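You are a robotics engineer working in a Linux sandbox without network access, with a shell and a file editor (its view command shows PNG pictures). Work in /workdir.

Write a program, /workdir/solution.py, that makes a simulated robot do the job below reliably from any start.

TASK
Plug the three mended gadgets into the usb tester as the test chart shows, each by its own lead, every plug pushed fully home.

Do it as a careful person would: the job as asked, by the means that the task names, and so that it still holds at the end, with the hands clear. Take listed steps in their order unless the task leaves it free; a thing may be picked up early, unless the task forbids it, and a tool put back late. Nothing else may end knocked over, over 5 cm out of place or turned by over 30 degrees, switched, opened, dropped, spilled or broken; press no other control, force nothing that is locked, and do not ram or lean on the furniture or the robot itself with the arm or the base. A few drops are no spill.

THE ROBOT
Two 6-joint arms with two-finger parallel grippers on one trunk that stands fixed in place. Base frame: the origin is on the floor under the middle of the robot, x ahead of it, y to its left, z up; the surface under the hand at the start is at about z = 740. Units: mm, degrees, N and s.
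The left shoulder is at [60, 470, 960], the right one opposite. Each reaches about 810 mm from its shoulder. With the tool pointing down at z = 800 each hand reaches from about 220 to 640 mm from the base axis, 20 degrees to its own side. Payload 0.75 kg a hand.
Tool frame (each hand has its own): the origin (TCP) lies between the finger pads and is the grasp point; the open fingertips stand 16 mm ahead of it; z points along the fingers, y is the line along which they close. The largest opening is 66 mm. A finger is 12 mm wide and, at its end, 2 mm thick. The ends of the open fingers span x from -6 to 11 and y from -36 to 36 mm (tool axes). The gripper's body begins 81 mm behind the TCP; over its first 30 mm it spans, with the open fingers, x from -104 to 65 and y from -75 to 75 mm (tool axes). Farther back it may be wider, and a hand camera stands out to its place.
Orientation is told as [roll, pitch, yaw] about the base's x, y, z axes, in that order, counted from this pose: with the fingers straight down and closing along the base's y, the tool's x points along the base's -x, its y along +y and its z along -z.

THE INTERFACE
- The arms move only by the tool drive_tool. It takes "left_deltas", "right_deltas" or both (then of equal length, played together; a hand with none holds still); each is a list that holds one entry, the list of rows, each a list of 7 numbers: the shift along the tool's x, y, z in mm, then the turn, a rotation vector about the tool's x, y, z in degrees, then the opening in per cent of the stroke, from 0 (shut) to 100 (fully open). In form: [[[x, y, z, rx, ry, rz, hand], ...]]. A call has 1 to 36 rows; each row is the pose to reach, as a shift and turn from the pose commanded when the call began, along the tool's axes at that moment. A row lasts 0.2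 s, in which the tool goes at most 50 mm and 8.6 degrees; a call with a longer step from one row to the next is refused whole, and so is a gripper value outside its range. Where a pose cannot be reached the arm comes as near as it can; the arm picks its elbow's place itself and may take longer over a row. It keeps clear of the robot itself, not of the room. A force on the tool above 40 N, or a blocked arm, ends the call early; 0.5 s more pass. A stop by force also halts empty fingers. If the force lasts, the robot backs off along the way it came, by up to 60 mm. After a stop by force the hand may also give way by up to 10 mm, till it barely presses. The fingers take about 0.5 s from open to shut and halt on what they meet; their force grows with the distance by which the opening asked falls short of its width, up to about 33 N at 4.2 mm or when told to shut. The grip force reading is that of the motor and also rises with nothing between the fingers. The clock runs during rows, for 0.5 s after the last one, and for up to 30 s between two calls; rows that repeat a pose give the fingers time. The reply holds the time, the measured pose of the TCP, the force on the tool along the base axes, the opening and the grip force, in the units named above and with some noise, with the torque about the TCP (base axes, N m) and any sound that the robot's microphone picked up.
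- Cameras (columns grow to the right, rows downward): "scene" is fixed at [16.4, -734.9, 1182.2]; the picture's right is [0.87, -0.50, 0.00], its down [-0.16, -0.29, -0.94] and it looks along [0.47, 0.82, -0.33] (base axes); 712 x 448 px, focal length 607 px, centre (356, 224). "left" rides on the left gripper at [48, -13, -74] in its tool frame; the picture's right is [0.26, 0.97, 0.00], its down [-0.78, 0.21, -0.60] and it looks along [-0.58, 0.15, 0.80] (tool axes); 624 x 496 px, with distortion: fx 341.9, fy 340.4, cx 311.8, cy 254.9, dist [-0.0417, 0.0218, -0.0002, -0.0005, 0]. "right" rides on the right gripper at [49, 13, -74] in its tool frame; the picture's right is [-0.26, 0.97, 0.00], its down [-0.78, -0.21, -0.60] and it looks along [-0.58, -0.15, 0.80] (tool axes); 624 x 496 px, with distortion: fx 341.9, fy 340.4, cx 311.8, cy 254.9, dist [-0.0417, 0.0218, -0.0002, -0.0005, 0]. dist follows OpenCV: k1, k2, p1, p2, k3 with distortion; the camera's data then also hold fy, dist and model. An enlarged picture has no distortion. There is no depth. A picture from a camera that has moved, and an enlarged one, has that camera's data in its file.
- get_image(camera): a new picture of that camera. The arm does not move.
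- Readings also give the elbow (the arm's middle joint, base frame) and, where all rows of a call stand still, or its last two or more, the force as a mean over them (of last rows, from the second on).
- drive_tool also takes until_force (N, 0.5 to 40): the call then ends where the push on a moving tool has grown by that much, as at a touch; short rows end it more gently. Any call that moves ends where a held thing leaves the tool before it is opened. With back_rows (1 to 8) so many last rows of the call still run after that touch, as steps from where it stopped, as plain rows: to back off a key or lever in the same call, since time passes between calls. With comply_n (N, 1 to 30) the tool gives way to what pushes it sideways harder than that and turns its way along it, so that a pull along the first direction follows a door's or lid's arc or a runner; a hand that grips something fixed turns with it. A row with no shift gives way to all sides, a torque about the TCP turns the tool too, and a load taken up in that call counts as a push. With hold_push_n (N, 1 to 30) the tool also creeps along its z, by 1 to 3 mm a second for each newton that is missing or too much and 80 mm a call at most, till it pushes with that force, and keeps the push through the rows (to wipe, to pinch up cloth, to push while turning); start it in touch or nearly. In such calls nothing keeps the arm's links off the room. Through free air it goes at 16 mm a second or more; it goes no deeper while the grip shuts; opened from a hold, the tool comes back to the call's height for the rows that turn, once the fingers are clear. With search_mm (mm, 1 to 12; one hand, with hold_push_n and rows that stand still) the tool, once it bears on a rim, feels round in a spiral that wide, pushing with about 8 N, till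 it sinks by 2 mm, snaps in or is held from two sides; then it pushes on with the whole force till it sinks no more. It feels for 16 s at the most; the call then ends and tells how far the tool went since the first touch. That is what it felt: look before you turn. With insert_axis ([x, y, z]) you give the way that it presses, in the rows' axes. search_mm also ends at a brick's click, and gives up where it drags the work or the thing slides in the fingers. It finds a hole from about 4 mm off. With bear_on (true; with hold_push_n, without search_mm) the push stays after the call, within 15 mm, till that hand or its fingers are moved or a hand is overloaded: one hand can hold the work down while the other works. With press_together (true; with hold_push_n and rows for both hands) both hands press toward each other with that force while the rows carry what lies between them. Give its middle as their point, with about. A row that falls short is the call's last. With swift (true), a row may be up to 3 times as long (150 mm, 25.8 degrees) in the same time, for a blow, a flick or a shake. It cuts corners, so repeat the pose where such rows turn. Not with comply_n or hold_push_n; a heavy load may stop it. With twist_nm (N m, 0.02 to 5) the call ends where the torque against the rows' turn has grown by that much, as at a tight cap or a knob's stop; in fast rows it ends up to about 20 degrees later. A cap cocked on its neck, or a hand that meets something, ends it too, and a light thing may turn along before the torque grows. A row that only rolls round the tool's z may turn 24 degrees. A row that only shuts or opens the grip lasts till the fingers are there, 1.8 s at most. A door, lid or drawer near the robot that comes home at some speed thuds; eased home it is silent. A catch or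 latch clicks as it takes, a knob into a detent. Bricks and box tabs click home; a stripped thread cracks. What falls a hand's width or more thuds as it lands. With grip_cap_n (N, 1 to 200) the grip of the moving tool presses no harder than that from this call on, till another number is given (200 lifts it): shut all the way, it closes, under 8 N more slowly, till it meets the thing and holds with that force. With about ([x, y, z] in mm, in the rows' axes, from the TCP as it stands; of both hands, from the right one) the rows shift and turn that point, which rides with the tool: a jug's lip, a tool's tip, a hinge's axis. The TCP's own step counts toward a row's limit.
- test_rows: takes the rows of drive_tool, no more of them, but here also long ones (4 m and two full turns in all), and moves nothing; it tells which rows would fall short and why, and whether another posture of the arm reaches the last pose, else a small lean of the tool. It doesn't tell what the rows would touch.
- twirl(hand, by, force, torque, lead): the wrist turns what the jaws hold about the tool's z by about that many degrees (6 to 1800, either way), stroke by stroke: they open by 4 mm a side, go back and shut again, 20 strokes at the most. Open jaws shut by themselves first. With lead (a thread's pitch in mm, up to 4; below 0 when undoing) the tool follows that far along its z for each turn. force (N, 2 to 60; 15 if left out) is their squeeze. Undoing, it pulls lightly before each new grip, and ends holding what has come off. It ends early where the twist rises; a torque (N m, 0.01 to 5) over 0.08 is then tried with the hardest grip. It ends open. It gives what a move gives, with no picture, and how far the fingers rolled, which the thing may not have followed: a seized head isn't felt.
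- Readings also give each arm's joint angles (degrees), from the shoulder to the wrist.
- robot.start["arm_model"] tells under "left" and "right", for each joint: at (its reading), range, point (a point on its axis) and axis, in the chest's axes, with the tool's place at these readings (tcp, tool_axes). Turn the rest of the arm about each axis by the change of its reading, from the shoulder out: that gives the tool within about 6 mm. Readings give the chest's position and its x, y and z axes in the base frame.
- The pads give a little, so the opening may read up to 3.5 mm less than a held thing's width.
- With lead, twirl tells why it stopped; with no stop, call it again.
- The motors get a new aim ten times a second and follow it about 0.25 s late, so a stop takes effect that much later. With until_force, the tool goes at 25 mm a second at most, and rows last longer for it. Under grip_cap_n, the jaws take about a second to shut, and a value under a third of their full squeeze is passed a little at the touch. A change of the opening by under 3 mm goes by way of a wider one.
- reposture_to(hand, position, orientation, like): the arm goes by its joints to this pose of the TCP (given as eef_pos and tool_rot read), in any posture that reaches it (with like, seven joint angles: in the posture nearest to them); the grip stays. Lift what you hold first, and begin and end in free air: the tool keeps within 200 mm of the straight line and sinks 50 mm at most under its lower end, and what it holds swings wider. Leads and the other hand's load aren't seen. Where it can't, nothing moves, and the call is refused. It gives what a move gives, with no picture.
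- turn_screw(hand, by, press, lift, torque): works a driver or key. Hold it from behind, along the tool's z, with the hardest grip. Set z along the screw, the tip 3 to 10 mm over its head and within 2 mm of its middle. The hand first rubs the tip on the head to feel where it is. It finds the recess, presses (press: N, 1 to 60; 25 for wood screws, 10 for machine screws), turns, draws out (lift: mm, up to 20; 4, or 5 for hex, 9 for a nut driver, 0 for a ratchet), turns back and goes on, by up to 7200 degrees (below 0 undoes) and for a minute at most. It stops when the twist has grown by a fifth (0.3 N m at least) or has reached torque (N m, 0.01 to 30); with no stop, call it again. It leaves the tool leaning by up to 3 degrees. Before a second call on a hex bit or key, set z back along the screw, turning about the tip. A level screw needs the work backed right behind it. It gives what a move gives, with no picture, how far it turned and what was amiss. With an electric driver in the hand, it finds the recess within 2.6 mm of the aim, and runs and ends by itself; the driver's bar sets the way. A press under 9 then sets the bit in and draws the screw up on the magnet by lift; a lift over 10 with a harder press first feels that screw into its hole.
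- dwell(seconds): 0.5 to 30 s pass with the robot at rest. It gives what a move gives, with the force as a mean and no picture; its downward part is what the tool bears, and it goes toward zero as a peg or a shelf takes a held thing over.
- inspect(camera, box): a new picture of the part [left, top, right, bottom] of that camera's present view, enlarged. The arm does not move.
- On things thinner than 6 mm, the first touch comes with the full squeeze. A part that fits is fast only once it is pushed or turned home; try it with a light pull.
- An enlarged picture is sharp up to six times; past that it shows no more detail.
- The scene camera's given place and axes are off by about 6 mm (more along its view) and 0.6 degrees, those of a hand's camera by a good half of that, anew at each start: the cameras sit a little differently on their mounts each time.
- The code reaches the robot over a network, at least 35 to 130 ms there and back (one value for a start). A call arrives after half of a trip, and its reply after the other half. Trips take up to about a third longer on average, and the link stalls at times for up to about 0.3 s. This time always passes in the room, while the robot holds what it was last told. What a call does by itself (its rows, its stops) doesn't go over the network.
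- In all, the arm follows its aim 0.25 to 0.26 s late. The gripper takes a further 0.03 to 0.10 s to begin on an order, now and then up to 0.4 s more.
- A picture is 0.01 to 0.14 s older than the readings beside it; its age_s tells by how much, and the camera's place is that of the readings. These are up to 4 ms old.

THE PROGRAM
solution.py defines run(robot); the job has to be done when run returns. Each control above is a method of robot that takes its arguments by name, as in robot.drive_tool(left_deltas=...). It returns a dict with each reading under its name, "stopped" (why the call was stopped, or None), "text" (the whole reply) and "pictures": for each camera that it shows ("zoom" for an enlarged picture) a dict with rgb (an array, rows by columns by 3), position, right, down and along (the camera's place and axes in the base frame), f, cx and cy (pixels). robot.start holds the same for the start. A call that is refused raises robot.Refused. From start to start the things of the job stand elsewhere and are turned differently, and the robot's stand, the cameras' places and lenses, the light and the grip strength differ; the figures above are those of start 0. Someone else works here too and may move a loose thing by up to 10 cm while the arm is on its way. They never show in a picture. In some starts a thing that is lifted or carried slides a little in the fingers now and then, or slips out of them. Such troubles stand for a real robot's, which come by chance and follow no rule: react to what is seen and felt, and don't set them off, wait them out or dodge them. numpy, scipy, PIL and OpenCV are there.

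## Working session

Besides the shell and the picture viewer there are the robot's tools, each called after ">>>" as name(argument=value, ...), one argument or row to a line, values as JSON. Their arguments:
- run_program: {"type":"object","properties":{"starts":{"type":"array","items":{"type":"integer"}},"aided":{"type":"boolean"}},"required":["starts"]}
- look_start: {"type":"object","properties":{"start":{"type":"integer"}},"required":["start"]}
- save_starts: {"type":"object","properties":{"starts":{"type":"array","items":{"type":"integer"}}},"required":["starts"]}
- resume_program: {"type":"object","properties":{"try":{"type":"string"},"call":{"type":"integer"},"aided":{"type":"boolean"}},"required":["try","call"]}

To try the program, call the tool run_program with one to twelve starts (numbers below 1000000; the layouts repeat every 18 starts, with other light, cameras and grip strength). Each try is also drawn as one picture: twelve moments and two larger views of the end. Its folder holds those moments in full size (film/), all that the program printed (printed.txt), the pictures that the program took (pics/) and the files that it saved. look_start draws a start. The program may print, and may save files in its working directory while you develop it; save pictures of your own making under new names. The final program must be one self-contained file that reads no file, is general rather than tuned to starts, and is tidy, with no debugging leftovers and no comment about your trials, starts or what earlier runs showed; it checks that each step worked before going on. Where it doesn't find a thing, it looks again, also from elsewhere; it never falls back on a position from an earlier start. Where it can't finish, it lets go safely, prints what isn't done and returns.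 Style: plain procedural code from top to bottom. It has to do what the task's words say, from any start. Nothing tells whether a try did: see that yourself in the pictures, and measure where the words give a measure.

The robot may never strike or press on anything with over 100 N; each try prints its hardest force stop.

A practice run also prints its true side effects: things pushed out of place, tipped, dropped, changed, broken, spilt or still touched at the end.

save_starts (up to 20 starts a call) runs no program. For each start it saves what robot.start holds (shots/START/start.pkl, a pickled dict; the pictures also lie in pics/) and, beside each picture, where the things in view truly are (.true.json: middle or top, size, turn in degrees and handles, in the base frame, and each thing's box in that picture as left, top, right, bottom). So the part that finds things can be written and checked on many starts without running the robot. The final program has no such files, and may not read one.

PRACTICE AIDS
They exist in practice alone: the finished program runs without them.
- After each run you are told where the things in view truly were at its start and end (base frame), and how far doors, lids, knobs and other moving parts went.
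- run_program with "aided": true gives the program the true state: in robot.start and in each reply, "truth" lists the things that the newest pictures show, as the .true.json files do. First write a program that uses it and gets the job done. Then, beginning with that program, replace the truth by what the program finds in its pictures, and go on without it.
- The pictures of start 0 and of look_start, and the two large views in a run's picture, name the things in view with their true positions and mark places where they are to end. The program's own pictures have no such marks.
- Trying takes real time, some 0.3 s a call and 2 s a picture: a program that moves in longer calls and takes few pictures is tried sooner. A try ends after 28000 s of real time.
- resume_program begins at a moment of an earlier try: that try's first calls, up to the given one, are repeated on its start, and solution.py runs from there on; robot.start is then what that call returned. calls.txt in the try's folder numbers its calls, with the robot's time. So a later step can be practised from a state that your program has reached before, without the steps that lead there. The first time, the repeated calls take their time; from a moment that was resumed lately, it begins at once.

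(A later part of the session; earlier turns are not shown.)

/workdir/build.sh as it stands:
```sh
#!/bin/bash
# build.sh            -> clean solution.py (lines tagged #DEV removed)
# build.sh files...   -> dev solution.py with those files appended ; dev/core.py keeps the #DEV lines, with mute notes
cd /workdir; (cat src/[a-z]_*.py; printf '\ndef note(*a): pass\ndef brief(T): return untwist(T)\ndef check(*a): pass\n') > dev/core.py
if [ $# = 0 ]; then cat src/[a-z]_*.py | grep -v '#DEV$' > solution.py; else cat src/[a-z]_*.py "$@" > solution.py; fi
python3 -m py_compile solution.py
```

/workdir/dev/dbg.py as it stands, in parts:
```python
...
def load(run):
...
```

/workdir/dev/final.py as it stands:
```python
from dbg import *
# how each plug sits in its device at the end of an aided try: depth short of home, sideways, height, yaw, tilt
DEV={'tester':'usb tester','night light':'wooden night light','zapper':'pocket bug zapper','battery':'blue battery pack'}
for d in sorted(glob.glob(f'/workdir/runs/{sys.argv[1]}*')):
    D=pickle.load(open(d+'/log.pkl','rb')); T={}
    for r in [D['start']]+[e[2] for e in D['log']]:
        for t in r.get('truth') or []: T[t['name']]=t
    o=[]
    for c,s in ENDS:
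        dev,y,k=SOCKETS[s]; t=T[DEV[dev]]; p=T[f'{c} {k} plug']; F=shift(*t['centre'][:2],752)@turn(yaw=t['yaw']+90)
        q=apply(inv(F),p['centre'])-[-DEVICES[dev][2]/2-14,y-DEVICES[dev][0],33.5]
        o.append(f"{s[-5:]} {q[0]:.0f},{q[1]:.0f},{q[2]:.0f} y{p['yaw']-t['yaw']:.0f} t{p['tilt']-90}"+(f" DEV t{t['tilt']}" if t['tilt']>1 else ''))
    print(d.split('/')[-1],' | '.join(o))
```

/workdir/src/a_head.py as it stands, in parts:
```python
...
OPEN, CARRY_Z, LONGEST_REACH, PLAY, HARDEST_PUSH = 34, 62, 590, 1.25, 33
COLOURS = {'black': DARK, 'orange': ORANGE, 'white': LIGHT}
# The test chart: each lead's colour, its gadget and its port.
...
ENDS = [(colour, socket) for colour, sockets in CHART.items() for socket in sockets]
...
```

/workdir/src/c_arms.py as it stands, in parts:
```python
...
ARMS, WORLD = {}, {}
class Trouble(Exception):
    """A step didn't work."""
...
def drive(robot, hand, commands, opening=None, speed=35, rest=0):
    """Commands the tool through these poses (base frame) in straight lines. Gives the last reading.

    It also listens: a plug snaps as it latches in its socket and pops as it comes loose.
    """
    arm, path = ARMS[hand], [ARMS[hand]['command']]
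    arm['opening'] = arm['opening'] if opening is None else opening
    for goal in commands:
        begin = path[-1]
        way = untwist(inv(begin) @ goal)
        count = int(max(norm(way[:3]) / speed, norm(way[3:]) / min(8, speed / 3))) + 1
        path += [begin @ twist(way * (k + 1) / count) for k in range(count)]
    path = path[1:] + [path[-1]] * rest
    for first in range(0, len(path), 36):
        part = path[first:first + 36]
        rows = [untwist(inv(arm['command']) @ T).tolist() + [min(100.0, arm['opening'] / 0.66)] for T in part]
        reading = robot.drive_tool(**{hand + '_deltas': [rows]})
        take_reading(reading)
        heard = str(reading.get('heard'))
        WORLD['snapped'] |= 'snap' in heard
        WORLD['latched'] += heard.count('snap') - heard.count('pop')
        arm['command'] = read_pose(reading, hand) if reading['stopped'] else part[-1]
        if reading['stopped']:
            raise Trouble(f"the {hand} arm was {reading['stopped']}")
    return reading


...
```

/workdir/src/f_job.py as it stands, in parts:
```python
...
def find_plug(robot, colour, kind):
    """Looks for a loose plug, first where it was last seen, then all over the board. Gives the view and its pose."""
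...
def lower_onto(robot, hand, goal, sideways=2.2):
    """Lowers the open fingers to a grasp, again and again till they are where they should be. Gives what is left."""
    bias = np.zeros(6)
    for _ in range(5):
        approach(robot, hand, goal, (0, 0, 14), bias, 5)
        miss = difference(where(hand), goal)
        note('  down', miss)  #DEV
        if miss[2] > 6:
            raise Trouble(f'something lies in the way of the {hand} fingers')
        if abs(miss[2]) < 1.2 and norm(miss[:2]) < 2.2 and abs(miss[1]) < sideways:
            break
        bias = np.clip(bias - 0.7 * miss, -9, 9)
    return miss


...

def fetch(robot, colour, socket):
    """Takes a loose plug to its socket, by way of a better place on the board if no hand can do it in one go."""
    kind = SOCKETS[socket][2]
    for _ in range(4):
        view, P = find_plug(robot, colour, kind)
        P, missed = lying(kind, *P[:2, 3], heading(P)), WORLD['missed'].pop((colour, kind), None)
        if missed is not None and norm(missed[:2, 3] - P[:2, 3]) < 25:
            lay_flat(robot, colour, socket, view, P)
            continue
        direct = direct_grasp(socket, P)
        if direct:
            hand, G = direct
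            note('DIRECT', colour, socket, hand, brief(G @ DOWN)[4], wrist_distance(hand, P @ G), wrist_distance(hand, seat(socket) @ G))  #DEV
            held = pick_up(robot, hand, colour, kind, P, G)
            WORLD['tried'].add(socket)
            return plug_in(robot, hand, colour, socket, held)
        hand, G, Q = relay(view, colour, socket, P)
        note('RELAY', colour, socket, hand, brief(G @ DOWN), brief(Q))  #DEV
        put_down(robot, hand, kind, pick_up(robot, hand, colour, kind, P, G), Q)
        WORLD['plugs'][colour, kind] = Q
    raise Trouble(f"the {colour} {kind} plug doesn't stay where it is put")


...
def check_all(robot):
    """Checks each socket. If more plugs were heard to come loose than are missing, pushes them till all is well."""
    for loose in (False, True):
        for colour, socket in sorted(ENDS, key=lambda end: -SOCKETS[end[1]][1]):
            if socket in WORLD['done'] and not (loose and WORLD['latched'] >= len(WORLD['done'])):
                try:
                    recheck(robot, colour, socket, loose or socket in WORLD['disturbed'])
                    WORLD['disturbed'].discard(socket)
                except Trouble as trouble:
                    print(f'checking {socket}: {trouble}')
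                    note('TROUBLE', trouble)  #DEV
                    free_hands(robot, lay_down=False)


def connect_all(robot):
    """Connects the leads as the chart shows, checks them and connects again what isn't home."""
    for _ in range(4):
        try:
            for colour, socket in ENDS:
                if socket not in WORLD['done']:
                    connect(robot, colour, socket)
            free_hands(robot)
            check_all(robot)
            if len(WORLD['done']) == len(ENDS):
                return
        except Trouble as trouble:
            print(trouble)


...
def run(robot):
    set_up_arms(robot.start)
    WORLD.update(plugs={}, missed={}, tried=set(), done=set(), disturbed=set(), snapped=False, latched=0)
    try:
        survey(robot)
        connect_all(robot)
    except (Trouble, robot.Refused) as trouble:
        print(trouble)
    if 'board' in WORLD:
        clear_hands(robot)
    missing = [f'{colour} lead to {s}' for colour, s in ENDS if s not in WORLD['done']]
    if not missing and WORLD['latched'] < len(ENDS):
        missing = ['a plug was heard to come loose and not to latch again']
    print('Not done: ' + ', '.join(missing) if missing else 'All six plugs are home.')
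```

```bash
cd /workdir; cat runs/*/log.txt 2>/dev/null | grep -a TEXT | sed 's/^\[[0-9]*\] //' | sed 's/[0-9.]\+/N/g' | sort | uniq -c | sort -rn | head -20; echo; cat runs/*/printed.txt | grep -a "arm was" | sed 's/.*arm was//' | sed 's/[0-9.]\+/N/g' | sort | uniq -c; echo; grep -a -E "TEXT|TROUBLE|DONE|FAULT|LAY|RECHECK" runs/036_start168/log.txt | cut -c1-200 | sed -n 1,90p
```

```text
     26 TEXT None pop
      5 TEXT stopped in row N (right hand): the force on the tool passed its limit at N N (the readings are from after the stop); the commanded pose is now the measured one None
      3 TEXT stopped in row N (right hand): the held thing left the tool; the commanded pose is now the measured one None
      3 TEXT stopped in row N (left hand): the held thing left the tool; the commanded pose is now the measured one None
      3 TEXT stopped in row N (left hand): the force on the tool passed its limit at N N (the readings are from after the stop); the commanded pose is now the measured one None
      3 TEXT None thud
      2 TEXT stopped in row N (left hand): it sank and bears again, or is held from two sides; the commanded pose is now the measured one ["left joints allow a turn about the tool's z of: [N, -N]", 'the left tool went since the first touch: [N, -N, N]', 'heard: snap', 'stopped in row N (left hand): it sank and bears again, or is held from two sides; the commanded pose is now the measured one']
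      1 TEXT stopped in row N (right hand): the force on the tool passed its limit at N N (the readings are from after the stop); the commanded pose is now the measured one thud
      1 TEXT stopped in row N (right hand): it sank and bears again, or is held from two sides; the commanded pose is now the measured one ["right joints allow a turn about the tool's z of: [N, -N]", 'the right tool went since the first touch: [N, -N, N]', 'stopped in row N (right hand): it sank and bears again, or is held from two sides; the commanded pose is now the measured one']
      1 TEXT stopped in row N (right hand): it sank and bears again, or is held from two sides; the commanded pose is now the measured one ["right joints allow a turn about the tool's z of: [N, -N]", 'the right tool went since the first touch: [N, -N, N]', 'heard: snap', 'stopped in row N (right hand): it sank and bears again, or is held from two sides; the commanded pose is now the measured one']
      1 TEXT stopped in row N (left hand): the force on the tool passed its limit at N N (the readings are from after the stop); the commanded pose is now the measured one pop, pop
      1 TEXT stopped in row N (left hand): it sank and bears again, or is held from two sides; the commanded pose is now the measured one ["left joints allow a turn about the tool's z of: [N, -N]", 'the left tool went since the first touch: [N, -N, -N]', 'stopped in row N (left hand): it sank and bears again, or is held from two sides; the commanded pose is now the measured one']

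      5  stopped in row N (left hand): the force on the tool passed its limit at N N (the readings are from after the stop); the commanded pose is now the measured one
      3  stopped in row N (left hand): the held thing left the tool; the commanded pose is now the measured one
      6  stopped in row N (right hand): the force on the tool passed its limit at N N (the readings are from after the stop); the commanded pose is now the measured one
      4  stopped in row N (right hand): the held thing left the tool; the commanded pose is now the measured one

[36] DONE black zapper 68.0
[70] DONE black port B 130.1
[84] FAULT battery [  3.97 -98.53  45.64   0.     0.    52.53]
[86] TROUBLE fake slip
[110] TROUBLE the orange small plug doesn't lie as it was seen
[123] LAY FLAT orange small 3 [  -2.56 -103.29    8.82    0.      0.     15.77] truth [  -3. -104.   14.] 39 tilt 65 [749.0, 783.0] right [ -5.56   0.    14.25   0.   -30.     0.  ] [ -40. -140.    5.
[140] TROUBLE the orange small plug doesn't lie as it was seen
[151] LAY FLAT orange small 3 [ -36.52 -138.16    8.97    0.      0.     -8.6 ] truth [ -36. -138.   14.] 35 tilt 62 [749.0, 784.0] right [ -5.56   0.    14.25   0.   -30.     0.  ] [ -40. -100.    5.
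[166] TROUBLE another lead lies against the orange small plug
[177] LAY FLAT orange small 4 [ -27.7  -103.51    9.41    0.      0.     16.89] truth [ -27. -105.   11.] 18 tilt 70 [750.0, 777.0] right [ -5.56   0.    14.25   0.   -30.     0.  ] [-40. -60.   5.   
[210] DONE orange battery 351.5
[241] FAULT port C [   8.23 -103.31   58.06    0.      0.      1.03]
[243] TROUBLE fake slip
[268] TROUBLE the orange usb plug doesn't lie as it was seen
[279] LAY FLAT orange usb 4 [ -53.   -109.82   14.78    0.      0.    -27.91] truth [ -51. -110.   15.] -23 tilt 97 [757.0, 777.0] right [ -5.56   0.    13.75   0.   -30.     0.  ] [ -65.  -140.     5
[300] FAULT port C [-41.58  65.32  54.35   0.     0.     1.13]
[302] TROUBLE fake slip
[324] TROUBLE another lead lies against the orange usb plug
[338] LAY FLAT orange usb 4 [-43.04  73.59   9.     0.     0.    42.78] truth [-42.  73.   5.] 43 tilt 90 [752.0, 763.0] right [ -5.56   0.    13.75   0.   -30.     0.  ] [-40.   20.    5.5   0.    0.
[360] FAULT port C [-27.31  77.68  51.67   0.     0.    38.45]
[362] TROUBLE fake slip
[394] DONE white night light 683.5
[412] FAULT port A [ -0.81  -7.47  56.     0.     0.   -45.01]
[414] TROUBLE fake slip
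[438] FAULT port A [-33.99  14.34  54.83   0.     0.   -14.76]
[440] TROUBLE fake slip
[482] DONE white port A 848.4
[486] RECHECK night light False 0.2 truth [ 39. 227.  34.] 0 tilt 90 [781.0, 791.0]
[488] RECHECK port A False 0.2 truth [ 40. 113.  34.] 1 tilt 90 [780.0, 791.0]
[491] RECHECK port B True 0.7 truth [40. 61. 33.] 0 tilt 92 [779.0, 792.0]
[508] RECHECK port B False -0.2 truth [41. 62. 33.] 0 tilt 92 [779.0, 792.0]
[511] RECHECK zapper True -5.7 truth [  42. -104.   48.] -1 tilt 83 [791.0, 809.0]
[527] RECHECK zapper False 2.6 truth [  40. -106.   34.] 3 tilt 89 [780.0, 793.0]
[529] RECHECK battery False -0.5 truth [  41. -225.   34.] 0 tilt 90 [781.0, 791.0]
[541] TROUBLE another lead lies against the orange usb plug
[555] LAY FLAT orange usb 4 [-22.27  76.46   9.     0.     0.    37.92] truth [-22.  76.   5.] 38 tilt 90 [752.0, 763.0] right [ -5.56   0.    13.75   0.   -30.     0.  ] [-40.   20.    5.5   0.    0.
[562] TEXT None thud
[563] TEXT None pop
[587] TEXT stopped in row 16 (right hand): the force on the tool passed its limit at 40 N (the readings are from after the stop); the commanded pose is now the measured one None
[587] TROUBLE the right arm was stopped in row 16 (right hand): the force on the tool passed its limit at 40 N (the readings are from after the stop); the commanded pose is now the measured one
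[598] TROUBLE another lead lies against the orange usb plug
[611] LAY FLAT orange usb 3 [-43.97   7.     9.     0.     0.    -0.32] truth [-43.   8.   5.] 0 tilt 90 [752.0, 763.0] right [ -5.56   0.    13.75   0.   -30.     0.  ] [-40.   40.    5.5   0.    0. 
[637] TEXT None thud
[637] TROUBLE the right hand doesn't hold the plug
[667] TEXT stopped in row 4 (right hand): the force on the tool passed its limit at 40 N (the readings are from after the stop); the commanded pose is now the measured one thud
[667] TROUBLE the right arm was stopped in row 4 (right hand): the force on the tool passed its limit at 40 N (the readings are from after the stop); the commanded pose is now the measured one
[673] RECHECK night light False 0.1 truth [ 39. 227.  34.] 0 tilt 91 [780.0, 791.0]
[675] RECHECK port A True 0.1 truth [ 40. 113.  34.] 0 tilt 91 [780.0, 791.0]
[690] RECHECK port A False 0.1 truth [ 39. 114.  33.] 0 tilt 91 [779.0, 792.0]
[694] RECHECK port B True False truth [ 7. 62. 60.] -127 tilt 58 [793.0, 831.0]
[697] RECHECK zapper False False truth [ -72. -168.   34.] 1 tilt 90 [779.0, 793.0]
[700] RECHECK battery False False truth [  39. -229.   27.] 10 tilt 108 [767.0, 791.0]
[707] TEXT None pop
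[725] TROUBLE no hand gets the black usb plug to its socket
[738] TEXT stopped in row 5 (right hand): the force on the tool passed its limit at 47 N (the readings are from after the stop); the commanded pose is now the measured one None
[738] TROUBLE the right arm was stopped in row 5 (right hand): the force on the tool passed its limit at 47 N (the readings are from after the stop); the commanded pose is now the measured one
[753] LAY FLAT black usb 2 [ -80.58 -150.     21.57    0.      0.    125.26] truth [-125. -163.  107.] -153 tilt 57 [838.0, 879.0] right [ -5.56   0.    13.75   0.   -30.     0.  ] [ -40.  -100.     5
[755] TROUBLE the right hand doesn't get over the plug
[772] TROUBLE something lies in the way of the right fingers
[789] TROUBLE the right hand doesn't get over the plug
[798] TROUBLE something lies in the way of the right fingers
[802] TEXT None thud
[811] LAY FLAT orange usb 3 [-36.74  22.35   9.     0.     0.    18.23] truth [-37.  23.   5.] 19 tilt 90 [752.0, 763.0] right [ -5.56   0.    13.75   0.   -30.     0.  ] [-40.  -20.    5.5   0.    0.
[815] TROUBLE something lies in the way of the right fingers
[824] TROUBLE something lies in the way of the right fingers
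[837] LAY FLAT orange usb 4 [-34.85  18.76   9.     0.     0.    16.38] truth [-35.  19.   5.] 17 tilt 90 [752.0, 763.0] right [ -5.56   0.    13.75   0.   -30.     0.  ] [-65.  -20.    5.5   0.    0.
[841] TROUBLE something lies in the way of the right fingers
[850] TROUBLE something lies in the way of the right fingers
[853] RECHECK night light False -0.5 truth [ 38. 228.  34.] 0 tilt 91 [780.0, 791.0]
[855] RECHECK port A False 0.0 truth [ 39. 113.  34.] 0 tilt 91 [780.0, 791.0]
[859] RECHECK zapper True False truth [ -63. -169.   42.] -15 tilt 89 [786.0, 801.0]
[863] TROUBLE the right camera doesn't make out the board
[876] RELAY black zapper right [  5.56  -0.    13.25   0.   -30.   180.  ] [ -40. -120.    6.    0.    0.   90.]
[878] TEXT stopped in row 3 (right hand): the force on the tool passed its limit at 44 N (the readings are from after the stop); the commanded pose is now the measured one None
[878] TROUBLE the right arm was stopped in row 3 (right hand): the force on the tool passed its limit at 44 N (the readings are from after the stop); the commanded pose is now the measured one
[892] TROUBLE the black round plug doesn't lie as it was seen
[920] TROUBLE the black round plug doesn't lie as it was seen
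[947] RELAY black zapper right [  5.56  -0.    13.25   0.   -30.   180.  ] [ -65. -140.    6.    0.    0.   90.]
[948] TEXT stopped in row 9 (right hand): the force on the tool passed its limit at 41 N (the readings are from after the stop); the commanded pose is now the measured one None
[948] TROUBLE the right arm was stopped in row 9 (right hand): the force on the tool passed its limit at 41 N (the readings are from after the stop); the commanded pose is now the measured one
[965] TEXT None pop
[966] TROUBLE the black round plug doesn't lie as it was seen
[990] TROUBLE the black usb plug isn't to be seen
[1004] LAY FLAT black usb 2 [ -62.71 -177.68   11.54    0.      0.    -62.31] truth [-100. -188.  113.] -149 tilt 65 [846.0, 883.0] right [ -5.56   0.    13.75   0.   -30.     0.  ] [ -90.  -220.     
[1013] TROUBLE the right hand doesn't hold the plug
[1025] TROUBLE the black usb plug doesn't lie as it was seen
[1040] LAY FLAT black usb 4 [ -53.79 -197.93    9.      0.      0.      2.31] truth [ -54. -197.   13.] 168 tilt 63 [748.0, 783.0] right [ -5.56   0.    13.75   0.   -30.     0.  ] [-115.  -200.     5
[1090] DONE black port B 2179.2
[1105] LAY FLAT orange usb 3 [-25.72  21.43   9.     0.     0.    17.86] truth [-25.  21.   5.] 19 tilt 90 [752.0, 763.0] right [ -5.56   0.    13.75   0.   -30.     0.  ] [-40.  -20.    5.5   0.    0
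[1145] DONE orange port C 2295.3
```

```bash
cd /workdir; python3 - <<'E'
import re
def sub(f, a, b):
    s = open(f).read(); assert s.count(a) == 1, (f, a, s.count(a)); open(f, 'w').write(s.replace(a, b))
sub('src/c_arms.py', """        WORLD['snapped'] |= 'snap' in heard
        WORLD['latched'] += heard.count('snap') - heard.count('pop')
""", """        WORLD['snapped'] |= 'snap' in heard
        WORLD['popped'] |= 'pop' in heard
        WORLD['latched'] += heard.count('snap') - heard.count('pop')
        WORLD['stops'] += 'force' in str(reading['stopped'])
""")
sub('src/a_head.py', """COLOURS = {""", """# After this many stops by force the job is given up.
MOST_STOPS = 3
COLOURS = {""")
sub('src/f_job.py', '''def fetch(robot, colour, socket):
''', '''def must_pause():
    """Whether force has stopped the arms too often, or a plug was heard to come loose since the last check began."""
    return WORLD['stops'] >= MOST_STOPS or WORLD['popped'] and WORLD['latched'] < len(WORLD['done'])


def fetch(robot, colour, socket):
''')
sub('src/f_job.py', """    for _ in range(4):
        view, P = find_plug(robot, colour, kind)
""", """    for _ in range(4):
        if must_pause():
            return
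        view, P = find_plug(robot, colour, kind)
""")
sub('src/f_job.py', """    for _ in range(5):
        WORLD['snapped'] = False
""", """    for _ in range(5):
        if must_pause():
            return
        WORLD['snapped'] = False
""")
sub('src/f_job.py', """    for loose in (False, True):
""", """    WORLD['popped'] = False
    for loose in (False, True):
""")
sub('src/f_job.py', """    for _ in range(4):
        try:
            for colour, socket in ENDS:""", """    for _ in range(5):
        try:
            for colour, socket in ENDS:""")
sub('src/f_job.py', """            if len(WORLD['done']) == len(ENDS):
                return
        except Trouble as trouble:
            print(trouble)
""", """            if len(WORLD['done']) == len(ENDS) and not must_pause():
                return
        except Trouble as trouble:
            print(trouble)
        if WORLD['stops'] >= MOST_STOPS:
            raise Trouble('the arms keep meeting something, so going on may do harm')
""")
sub('src/f_job.py', """    WORLD.update(plugs={}, missed={}, tried=set(), done=set(), disturbed=set(), snapped=False, latched=0)
""", """    WORLD.update(plugs={}, missed={}, tried=set(), done=set(), disturbed=set(),
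                 snapped=False, popped=False, latched=0, stops=0)
""")
sub('src/f_job.py', """    if not missing and WORLD['latched'] < len(ENDS):
        missing = ['a plug was heard to come loose and not to latch again']
""", """    if WORLD['latched'] < len(WORLD['done']):
        missing.append('a plug was heard to come loose and not to latch again')
""")
E
./build.sh; python3 dev/lint.py | grep -v shadows; awk 'length>120' solution.py; cp solution.py dev/clean_4.py; wc -l solution.py
./build.sh dev/hook.py dev/faults4.py
```

```text
unused {'run'}
1350 solution.py
```

>>> run_program(
  starts=[169,170,171,172],
  aided=true,
)

```text
start 169: the program ran to its end; ended at 783 s after 385 calls; force stops 0; side effects: none; picture: runs/037_start169/film.png
truly, at the start (base frame, mm): white lead middle [317.0, -24.0, 754.0]; white small plug middle [321.0, 171.0, 757.0], turned -1.0 degrees; white usb plug middle [313.0, -220.0, 757.0], turned 179.0 degrees; orange lead middle [366.0, -55.0, 754.0]; orange usb plug middle [371.0, 156.0, 757.0], turned -1.0 degrees; orange small plug middle [362.0, -265.0, 757.0], turned 179.0 degrees; black lead middle [416.0, -36.0, 754.0]; black usb plug middle [421.0, 160.0, 757.0], turned -1.0 degrees; black round plug middle [413.0, -233.0, 758.0], turned 179.0 degrees; blue battery pack middle [542.0, -275.0, 778.0], turned -91.0 degrees; pocket bug zapper middle [545.0, -154.0, 804.0], turned -91.0 degrees; folded blue shirt middle [391.0, -475.0, 771.0], turned -89.0 degrees; folded blue shirt middle [390.0, -483.0, 750.0], turned -91.0 degrees; brown work board middle [452.0, -47.0, 752.0], turned -91.0 degrees; usb tester middle [548.0, 13.0, 787.0], turned -91.0 degrees; wooden night light middle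 [546.0, 179.0, 806.0], turned -91.0 degrees
truly, at the end (base frame, mm): white lead middle [397.0, 130.0, 769.0]; white small plug middle [499.0, 179.0, 786.0], turned -91.0 degrees; white usb plug middle [497.0, 65.0, 786.0], turned -91.0 degrees; orange lead middle [398.0, -148.0, 768.0]; orange usb plug middle [496.0, -38.0, 786.0], turned -91.0 degrees; orange small plug middle [489.0, -273.0, 786.0], turned -91.0 degrees; black lead middle [399.0, -68.0, 768.0]; black usb plug middle [497.0, 13.0, 786.0], turned -91.0 degrees; black round plug middle [493.0, -153.0, 786.0], turned -91.0 degrees; folded blue shirt middle [391.0, -475.0, 771.0], turned -89.0 degrees; folded blue shirt middle [390.0, -483.0, 750.0], turned -91.0 degrees; green football shirt middle [502.0, 367.0, 776.0]; white wash tub middle [500.0, 365.0, 775.0], turned -90.0 degrees; blue battery pack middle [545.0, -275.0, 778.0], turned -91.0 degrees; wooden night light middle [550.0, 178.0, 806.0], turned -91.0 degrees; pocket bug zapper middle [548.0, -154.0, 804.0], turned -91.0 degrees
black lead to zapper: fake slip
black lead to port B: fake slip
orange lead to battery: fake slip
All six plugs are home.

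start 170: the program ran to its end; ended at 772 s after 428 calls; force stops 0; side effects: none; picture: runs/037_start170/film.png
truly, at the start (base frame, mm): white lead middle [305.0, -29.0, 754.0]; white small plug middle [312.0, 166.0, 757.0], turned -2.0 degrees; white usb plug middle [299.0, -225.0, 757.0], turned 178.0 degrees; orange lead middle [354.0, -61.0, 754.0]; orange usb plug middle [362.0, 151.0, 757.0], turned -2.0 degrees; orange small plug middle [347.0, -271.0, 757.0], turned 178.0 degrees; black lead middle [404.0, -42.0, 754.0]; black usb plug middle [412.0, 154.0, 757.0], turned -2.0 degrees; black round plug middle [398.0, -239.0, 758.0], turned 178.0 degrees; wooden night light middle [538.0, 171.0, 806.0], turned -92.0 degrees; usb tester middle [537.0, 5.0, 787.0], turned -92.0 degrees; brown work board middle [440.0, -53.0, 752.0], turned -92.0 degrees; green football shirt middle [502.0, 367.0, 776.0]; pocket bug zapper middle [531.0, -162.0, 804.0], turned -92.0 degrees; white wash tub middle [500.0, 365.0, 775.0], turned -90.0 degrees; blue battery pack middle [527.0, -283.0, 778.0], turned -92.0 degrees
truly, at the end (base frame, mm): white lead middle [387.0, 124.0, 769.0]; white small plug middle [490.0, 172.0, 786.0], turned -92.0 degrees; white usb plug middle [486.0, 58.0, 786.0], turned -92.0 degrees; orange lead middle [384.0, -155.0, 767.0]; orange usb plug middle [484.0, -45.0, 785.0], turned -92.0 degrees; orange small plug middle [474.0, -280.0, 786.0], turned -92.0 degrees; black lead middle [390.0, -64.0, 768.0]; black usb plug middle [485.0, 6.0, 786.0], turned -92.0 degrees; black round plug middle [480.0, -159.0, 786.0], turned -92.0 degrees; folded blue shirt middle [391.0, -475.0, 771.0], turned -89.0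 degrees; folded blue shirt middle [390.0, -483.0, 750.0], turned -91.0 degrees; green football shirt middle [502.0, 367.0, 776.0]; white wash tub middle [500.0, 365.0, 775.0], turned -90.0 degrees; blue battery pack middle [530.0, -282.0, 778.0], turned -92.0 degrees; pocket bug zapper middle [534.0, -161.0, 804.0], turned -92.0 degrees; wooden night light middle [540.0, 171.0, 806.0], turned -92.0 degrees
orange lead to battery: fake slip
orange lead to battery: fake slip
orange lead to battery: fake slip
All six plugs are home.

start 171: the program ran to its end; ended at 634 s after 353 calls; force stops 0; side effects: none; picture: runs/037_start171/film.png
truly, at the start (base frame, mm): white lead middle [265.0, -133.0, 754.0]; white small plug middle [270.0, 62.0, 757.0], turned -1.0 degrees; white usb plug middle [261.0, -329.0, 757.0], turned 179.0 degrees; orange lead middle [314.0, -164.0, 754.0]; orange usb plug middle [319.0, 47.0, 757.0], turned -1.0 degrees; orange small plug middle [310.0, -374.0, 757.0], turned 179.0 degrees; black lead middle [364.0, -145.0, 754.0]; black usb plug middle [369.0, 51.0, 757.0], turned -1.0 degrees; black round plug middle [361.0, -342.0, 758.0], turned 179.0 degrees; brown work board middle [400.0, -156.0, 752.0], turned -91.0 degrees; usb tester middle [496.0, -96.0, 787.0], turned -91.0 degrees; wooden night light middle [495.0, 70.0, 806.0], turned -91.0 degrees; pocket bug zapper middle [492.0, -263.0, 804.0], turned -91.0 degrees; blue battery pack middle [490.0, -384.0, 778.0], turned -91.0 degrees; folded blue shirt middle [341.0, -575.0, 771.0], turned -89.0 degrees; folded blue shirt middle [340.0, -583.0, 750.0], turned -91.0 degrees
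truly, at the end (base frame, mm): white lead middle [344.0, 23.0, 769.0]; white small plug middle [447.0, 70.0, 786.0], turned -91.0 degrees; white usb plug middle [445.0, -41.0, 786.0], turned -91.0 degrees; orange lead middle [345.0, -258.0, 767.0]; orange usb plug middle [443.0, -146.0, 786.0], turned -91.0 degrees; orange small plug middle [436.0, -382.0, 786.0], turned -91.0 degrees; black lead middle [348.0, -171.0, 768.0]; black usb plug middle [444.0, -94.0, 786.0], turned -92.0 degrees; black round plug middle [440.0, -261.0, 786.0], turned -91.0 degrees; blue battery pack middle [492.0, -384.0, 778.0], turned -91.0 degrees; green football shirt middle [452.0, 267.0, 776.0]; pocket bug zapper middle [495.0, -262.0, 804.0], turned -91.0 degrees; folded blue shirt middle [341.0, -575.0, 771.0], turned -89.0 degrees; white wash tub middle [450.0, 265.0, 775.0], turned -90.0 degrees; folded blue shirt middle [340.0, -583.0, 750.0], turned -91.0 degrees; brown work board middle [402.0, -156.0, 752.0], turned -91.0 degrees
black lead to zapper: fake slip
black lead to zapper: fake slip
black lead to zapper: fake slip
All six plugs are home.

start 172: the program ran to its end; ended at 1905 s after 1025 calls; force stops 0; side effects: none; picture: runs/037_start172/film.png
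truly, at the start (base frame, mm): white lead middle [342.0, -31.0, 754.0]; white small plug middle [343.0, 165.0, 757.0], turned 0.0 degrees; white usb plug middle [341.0, -227.0, 757.0], turned 180.0 degrees; orange lead middle [391.0, -61.0, 754.0]; orange usb plug middle [392.0, 151.0, 757.0], turned 0.0 degrees; orange small plug middle [391.0, -271.0, 757.0], turned 180.0 degrees; black lead middle [441.0, -41.0, 754.0]; black usb plug middle [443.0, 155.0, 757.0], turned 0.0 degrees; black round plug middle [441.0, -238.0, 758.0], turned 180.0 degrees; wooden night light middle [568.0, 176.0, 806.0], turned -90.0 degrees; usb tester middle [572.0, 10.0, 787.0], turned -90.0 degrees; brown work board middle [477.0, -51.0, 752.0], turned -90.0 degrees; green football shirt middle [552.0, 367.0, 776.0]; pocket bug zapper middle [571.0, -157.0, 804.0], turned -90.0 degrees; white wash tub middle [550.0, 365.0, 775.0], turned -90.0 degrees
truly, at the end (base frame, mm): white lead middle [380.0, 108.0, 762.0]; white small plug middle [437.0, 178.0, 757.0], turned -94.0 degrees; white usb plug middle [520.0, 62.0, 786.0], turned -90.0 degrees; orange lead middle [423.0, -156.0, 767.0]; orange usb plug middle [520.0, -42.0, 786.0], turned -90.0 degrees; orange small plug middle [517.0, -277.0, 786.0], turned -91.0 degrees; black lead middle [424.0, -70.0, 768.0]; black usb plug middle [520.0, 10.0, 786.0], turned -90.0 degrees; black round plug middle [519.0, -156.0, 786.0], turned -90.0 degrees; folded blue shirt middle [441.0, -475.0, 771.0], turned -89.0 degrees; folded blue shirt middle [440.0, -483.0, 750.0], turned -91.0 degrees; green football shirt middle [552.0, 367.0, 776.0]; white wash tub middle [550.0, 365.0, 775.0], turned -90.0 degrees; blue battery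 pack middle [573.0, -278.0, 778.0], turned -90.0 degrees; pocket bug zapper middle [573.0, -156.0, 804.0], turned -90.0 degrees; wooden night light middle [578.0, 176.0, 813.0], turned -90.0 degrees
orange lead to port C: fake slip
white lead to night light: fake slip
white lead to night light: fake slip
white lead to night light: the socket's mouth isn't to be seen
white lead to night light: the socket's mouth isn't to be seen
white lead to night light: the socket's mouth isn't to be seen
white lead to night light: the socket's mouth isn't to be seen
white lead to night light: the socket's mouth isn't to be seen
white lead to night light: the socket's mouth isn't to be seen
white lead to night light: the socket's mouth isn't to be seen
white lead to night light: the socket's mouth isn't to be seen
white lead to night light: the socket's mouth isn't to be seen
white lead to night light: the socket's mouth isn't to be seen
white lead to night light: the socket's mouth isn't to be seen
white lead to night light: the socket's mouth isn't to be seen
white lead to night light: the socket's mouth isn't to be seen
white lead to night light: the socket's mouth isn't to be seen
white lead to night light: the socket's mouth isn't to be seen
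white lead to night light: the socket's mouth isn't to be seen
white lead to night light: the socket's mouth isn't to be seen
white lead to night light: the socket's mouth isn't to be seen
white lead to night light: the socket's mouth isn't to be seen
white lead to night light: the socket's mouth isn't to be seen
Not done: white lead to night light
```

```bash
cd /workdir; cp dev/clean_4.py solution.py; grep -a -E "TEXT|TROUBLE|DONE|FAULT|LAY|RECHECK|PULLED" runs/037_start172/log.txt | cut -c1-160 | sed -n 1,30p; cd dev; python3 - <<'E'
import pickle
D=pickle.load(open('/workdir/runs/037_start172/log.pkl','rb')); last=None
for n,e in enumerate(D['log']):
    for t in e[2].get('truth') or []:
        if t['name']=='wooden night light':
            k=(t['centre'],t['tilt'],t['yaw'])
            if k!=last: print(n,k,t.get('foot_top_z'))
            last=k
E
python3 final.py 037
```

```text
[35] DONE black zapper 61.7
[68] DONE black port B 128.2
[100] DONE orange battery 188.2
[124] FAULT 3 [ 23.56   8.77  46.09   0.5  -30.37  -0.11]
[126] TROUBLE fake slip
[178] DONE orange port C 361.8
[202] FAULT 3 [ 31.97 229.38  45.23  -0.17 -31.24   0.01]
[204] TROUBLE fake slip
[229] FAULT 3 [ 25.03 230.57  48.45   0.19 -30.48   0.11]
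[231] TROUBLE fake slip
[262] DONE white night light 512.6
[279] TEXT None pop
[280] PULLED 5 0 16 [ 13.99 227.38  45.21   1.24 -28.85  -0.52]
[285] RECHECK night light False False truth [ 24. 234.   5.] 14 tilt 90 [752.0, 762.0]
[287] RECHECK port B True 0.1 truth [41. 61. 34.] 0 tilt 91 [780.0, 791.0]
[302] RECHECK port B False 0.2 truth [41. 61. 34.] 0 tilt 90 [780.0, 792.0]
[305] RECHECK port C False 0.6 truth [41.  9. 34.] 0 tilt 91 [780.0, 791.0]
[308] RECHECK zapper False -0.5 truth [  41. -105.   34.] 0 tilt 91 [779.0, 792.0]
[310] RECHECK battery False 0.0 truth [  39. -226.   34.] 0 tilt 91 [780.0, 791.0]
[337] TROUBLE the socket's mouth isn't to be seen
[370] TROUBLE the socket's mouth isn't to be seen
[400] TROUBLE the socket's mouth isn't to be seen
[430] TROUBLE the socket's mouth isn't to be seen
[486] TROUBLE the socket's mouth isn't to be seen
[525] DONE white port A 990.0
[529] RECHECK port A False 0.2 truth [ 42. 112.  34.] 0 tilt 91 [780.0, 792.0]
[531] RECHECK port B False -0.6 truth [42. 61. 34.] 0 tilt 90 [780.0, 791.0]
[534] RECHECK port C False 0.5 truth [42.  9. 34.] 0 tilt 91 [780.0, 791.0]
[537] RECHECK zapper False -0.2 truth [  41. -105.   34.] 0 tilt 91 [779.0, 792.0]
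[539] RECHECK battery False -0.1 truth [  39. -226.   34.] 0 tilt 91 [780.0, 791.0]
0 ([568.0, 176.0, 806.0], 0, -90.0) [752.0, 861.0]
30 ([568.0, 177.0, 806.0], 0, -90.0) [752.0, 861.0]
62 ([568.0, 176.0, 806.0], 0, -90.0) [752.0, 861.0]
168 ([568.0, 177.0, 806.0], 0, -90.0) [752.0, 861.0]
176 ([569.0, 177.0, 806.0], 0, -90.0) [752.0, 861.0]
228 ([568.0, 177.0, 806.0], 0, -90.0) [752.0, 861.0]
250 ([569.0, 177.0, 806.0], 0, -90.0) [752.0, 861.0]
257 ([569.0, 176.0, 806.0], 0, -90.0) [752.0, 861.0]
259 ([570.0, 176.0, 806.0], 0, -90.0) [752.0, 861.0]
264 ([569.0, 176.0, 806.0], 0, -90.0) [752.0, 861.0]
265 ([569.0, 176.0, 807.0], 0, -90.0) [752.0, 861.0]
266 ([568.0, 176.0, 807.0], 0, -90.0) [752.0, 861.0]
267 ([566.0, 177.0, 808.0], 3, -90.0) [752.0, 864.0]
268 ([564.0, 177.0, 810.0], 5, -90.0) [752.0, 867.0]
269 ([562.0, 177.0, 811.0], 9, -90.0) [752.0, 871.0]
270 ([560.0, 177.0, 812.0], 10, -90.0) [752.0, 873.0]
271 ([558.0, 178.0, 813.0], 12, -90.0) [752.0, 874.0]
272 ([556.0, 178.0, 815.0], 16, -91.0) [752.0, 877.0]
273 ([555.0, 178.0, 815.0], 16, -91.0) [752.0, 878.0]
274 ([551.0, 179.0, 817.0], 21, -91.0) [752.0, 881.0]
275 ([550.0, 179.0, 817.0], 22, -91.0) [752.0, 882.0]
276 ([548.0, 180.0, 817.0], 23, -91.0) [752.0, 883.0]
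277 ([547.0, 180.0, 818.0], 25, -92.0) [752.0, 884.0]
278 ([564.0, 177.0, 812.0], 10, -91.0) [752.0, 872.0]
448 ([563.0, 177.0, 812.0], 10, -91.0) [752.0, 872.0]
460 ([564.0, 176.0, 812.0], 11, -90.0) [752.0, 872.0]
462 ([565.0, 176.0, 812.0], 11, -91.0) [752.0, 872.0]
466 ([567.0, 176.0, 812.0], 11, -91.0) [752.0, 872.0]
467 ([569.0, 176.0, 812.0], 11, -91.0) [752.0, 873.0]
468 ([572.0, 176.0, 813.0], 12, -91.0) [752.0, 873.0]
469 ([574.0, 176.0, 813.0], 13, -91.0) [752.0, 874.0]
470 ([575.0, 176.0, 813.0], 13, -91.0) [752.0, 874.0]
471 ([577.0, 176.0, 813.0], 14, -91.0) [752.0, 875.0]
472 ([579.0, 176.0, 814.0], 15, -90.0) [752.0, 875.0]
473 ([579.0, 176.0, 814.0], 14, -90.0) [752.0, 875.0]
474 ([578.0, 176.0, 814.0], 14, -91.0) [752.0, 875.0]
477 ([578.0, 176.0, 814.0], 14, -90.0) [752.0, 875.0]
480 ([578.0, 176.0, 813.0], 14, -90.0) [752.0, 875.0]
522 ([579.0, 176.0, 813.0], 14, -90.0) [752.0, 875.0]
616 ([578.0, 176.0, 813.0], 14, -90.0) [752.0, 875.0]
037_start169 apper -1,0,0 y0 t1 | ort B -0,0,0 y0 t0 | ttery -2,1,0 y0 t1 | ort C -0,1,0 y0 t0 | light -2,0,0 y0 t1 | ort A -1,-0,0 y0 t0
037_start170 apper -0,0,0 y0 t1 | ort B -0,-1,0 y0 t1 | ttery -2,0,0 y0 t1 | ort C 1,0,-0 y0 t2 | light -1,-1,0 y0 t0 | ort A -1,-1,0 y0 t0
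037_start171 apper -1,0,0 y0 t1 | ort B -1,-1,0 y0 t1 | ttery -2,1,0 y0 t1 | ort C -0,-1,0 y1 t0 | light -1,-1,0 y0 t0 | ort A -2,-0,0 y1 t-1
037_start172 apper 0,0,0 y0 t1 | ort B 0,0,0 y0 t1 | ttery -2,1,0 y-1 t1 | ort C 0,0,0 y0 t1 | light -92,2,-28 y-4 t0 DEV t14 | ort A 0,-0,0 y0 t1
```

View /workdir/runs/037_start172/film.png

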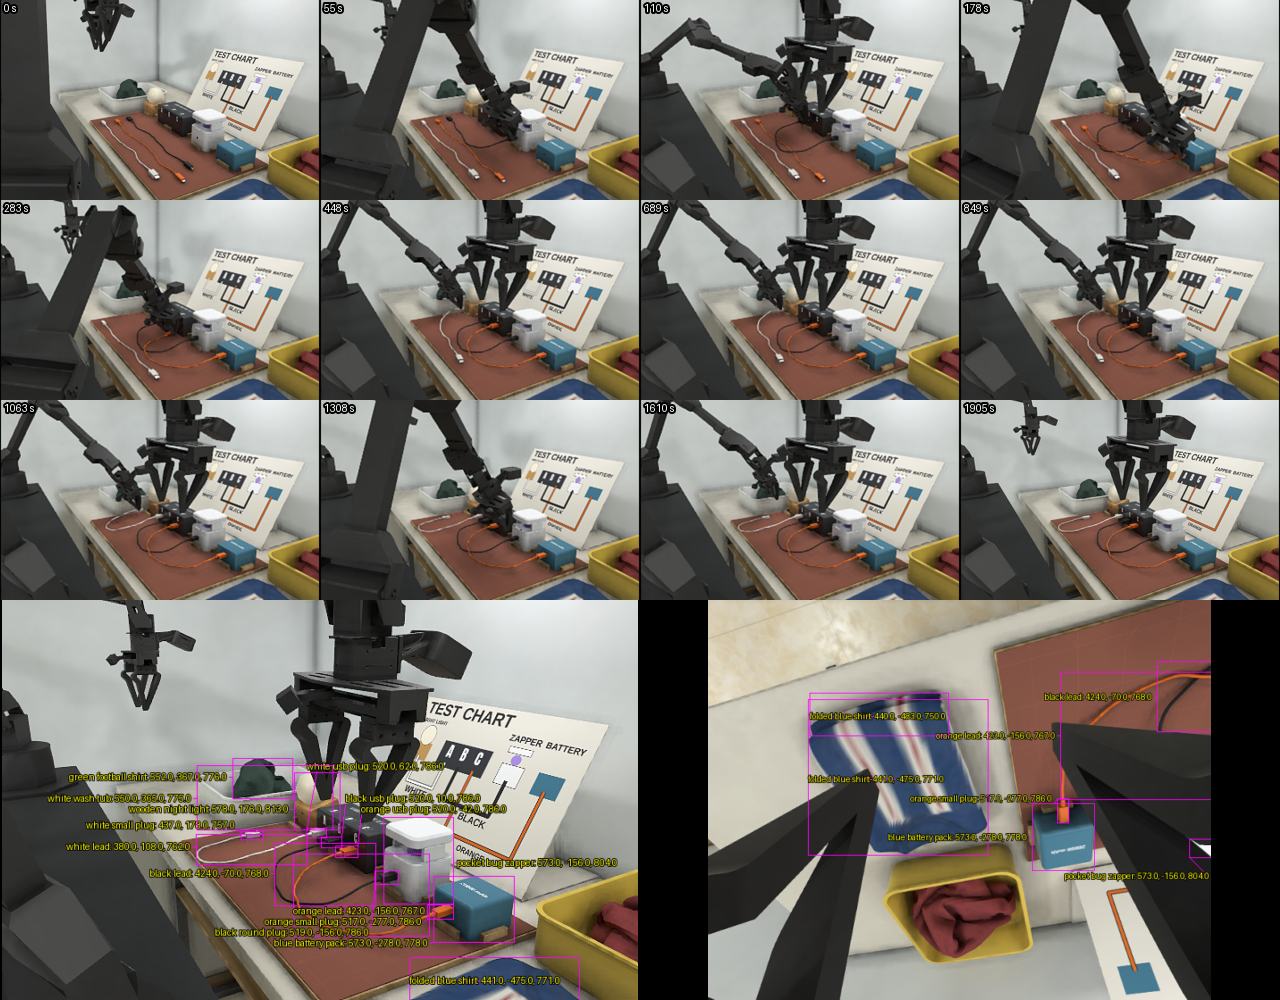

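```bash
cd /workdir; ./build.sh; cmp solution.py dev/clean_4.py && echo same; grep -n -E "note\(|#DEV|truth|pickle|open\(" solution.py; rm -rf src_v7; cp -r src src_v7
```

```text
same
```

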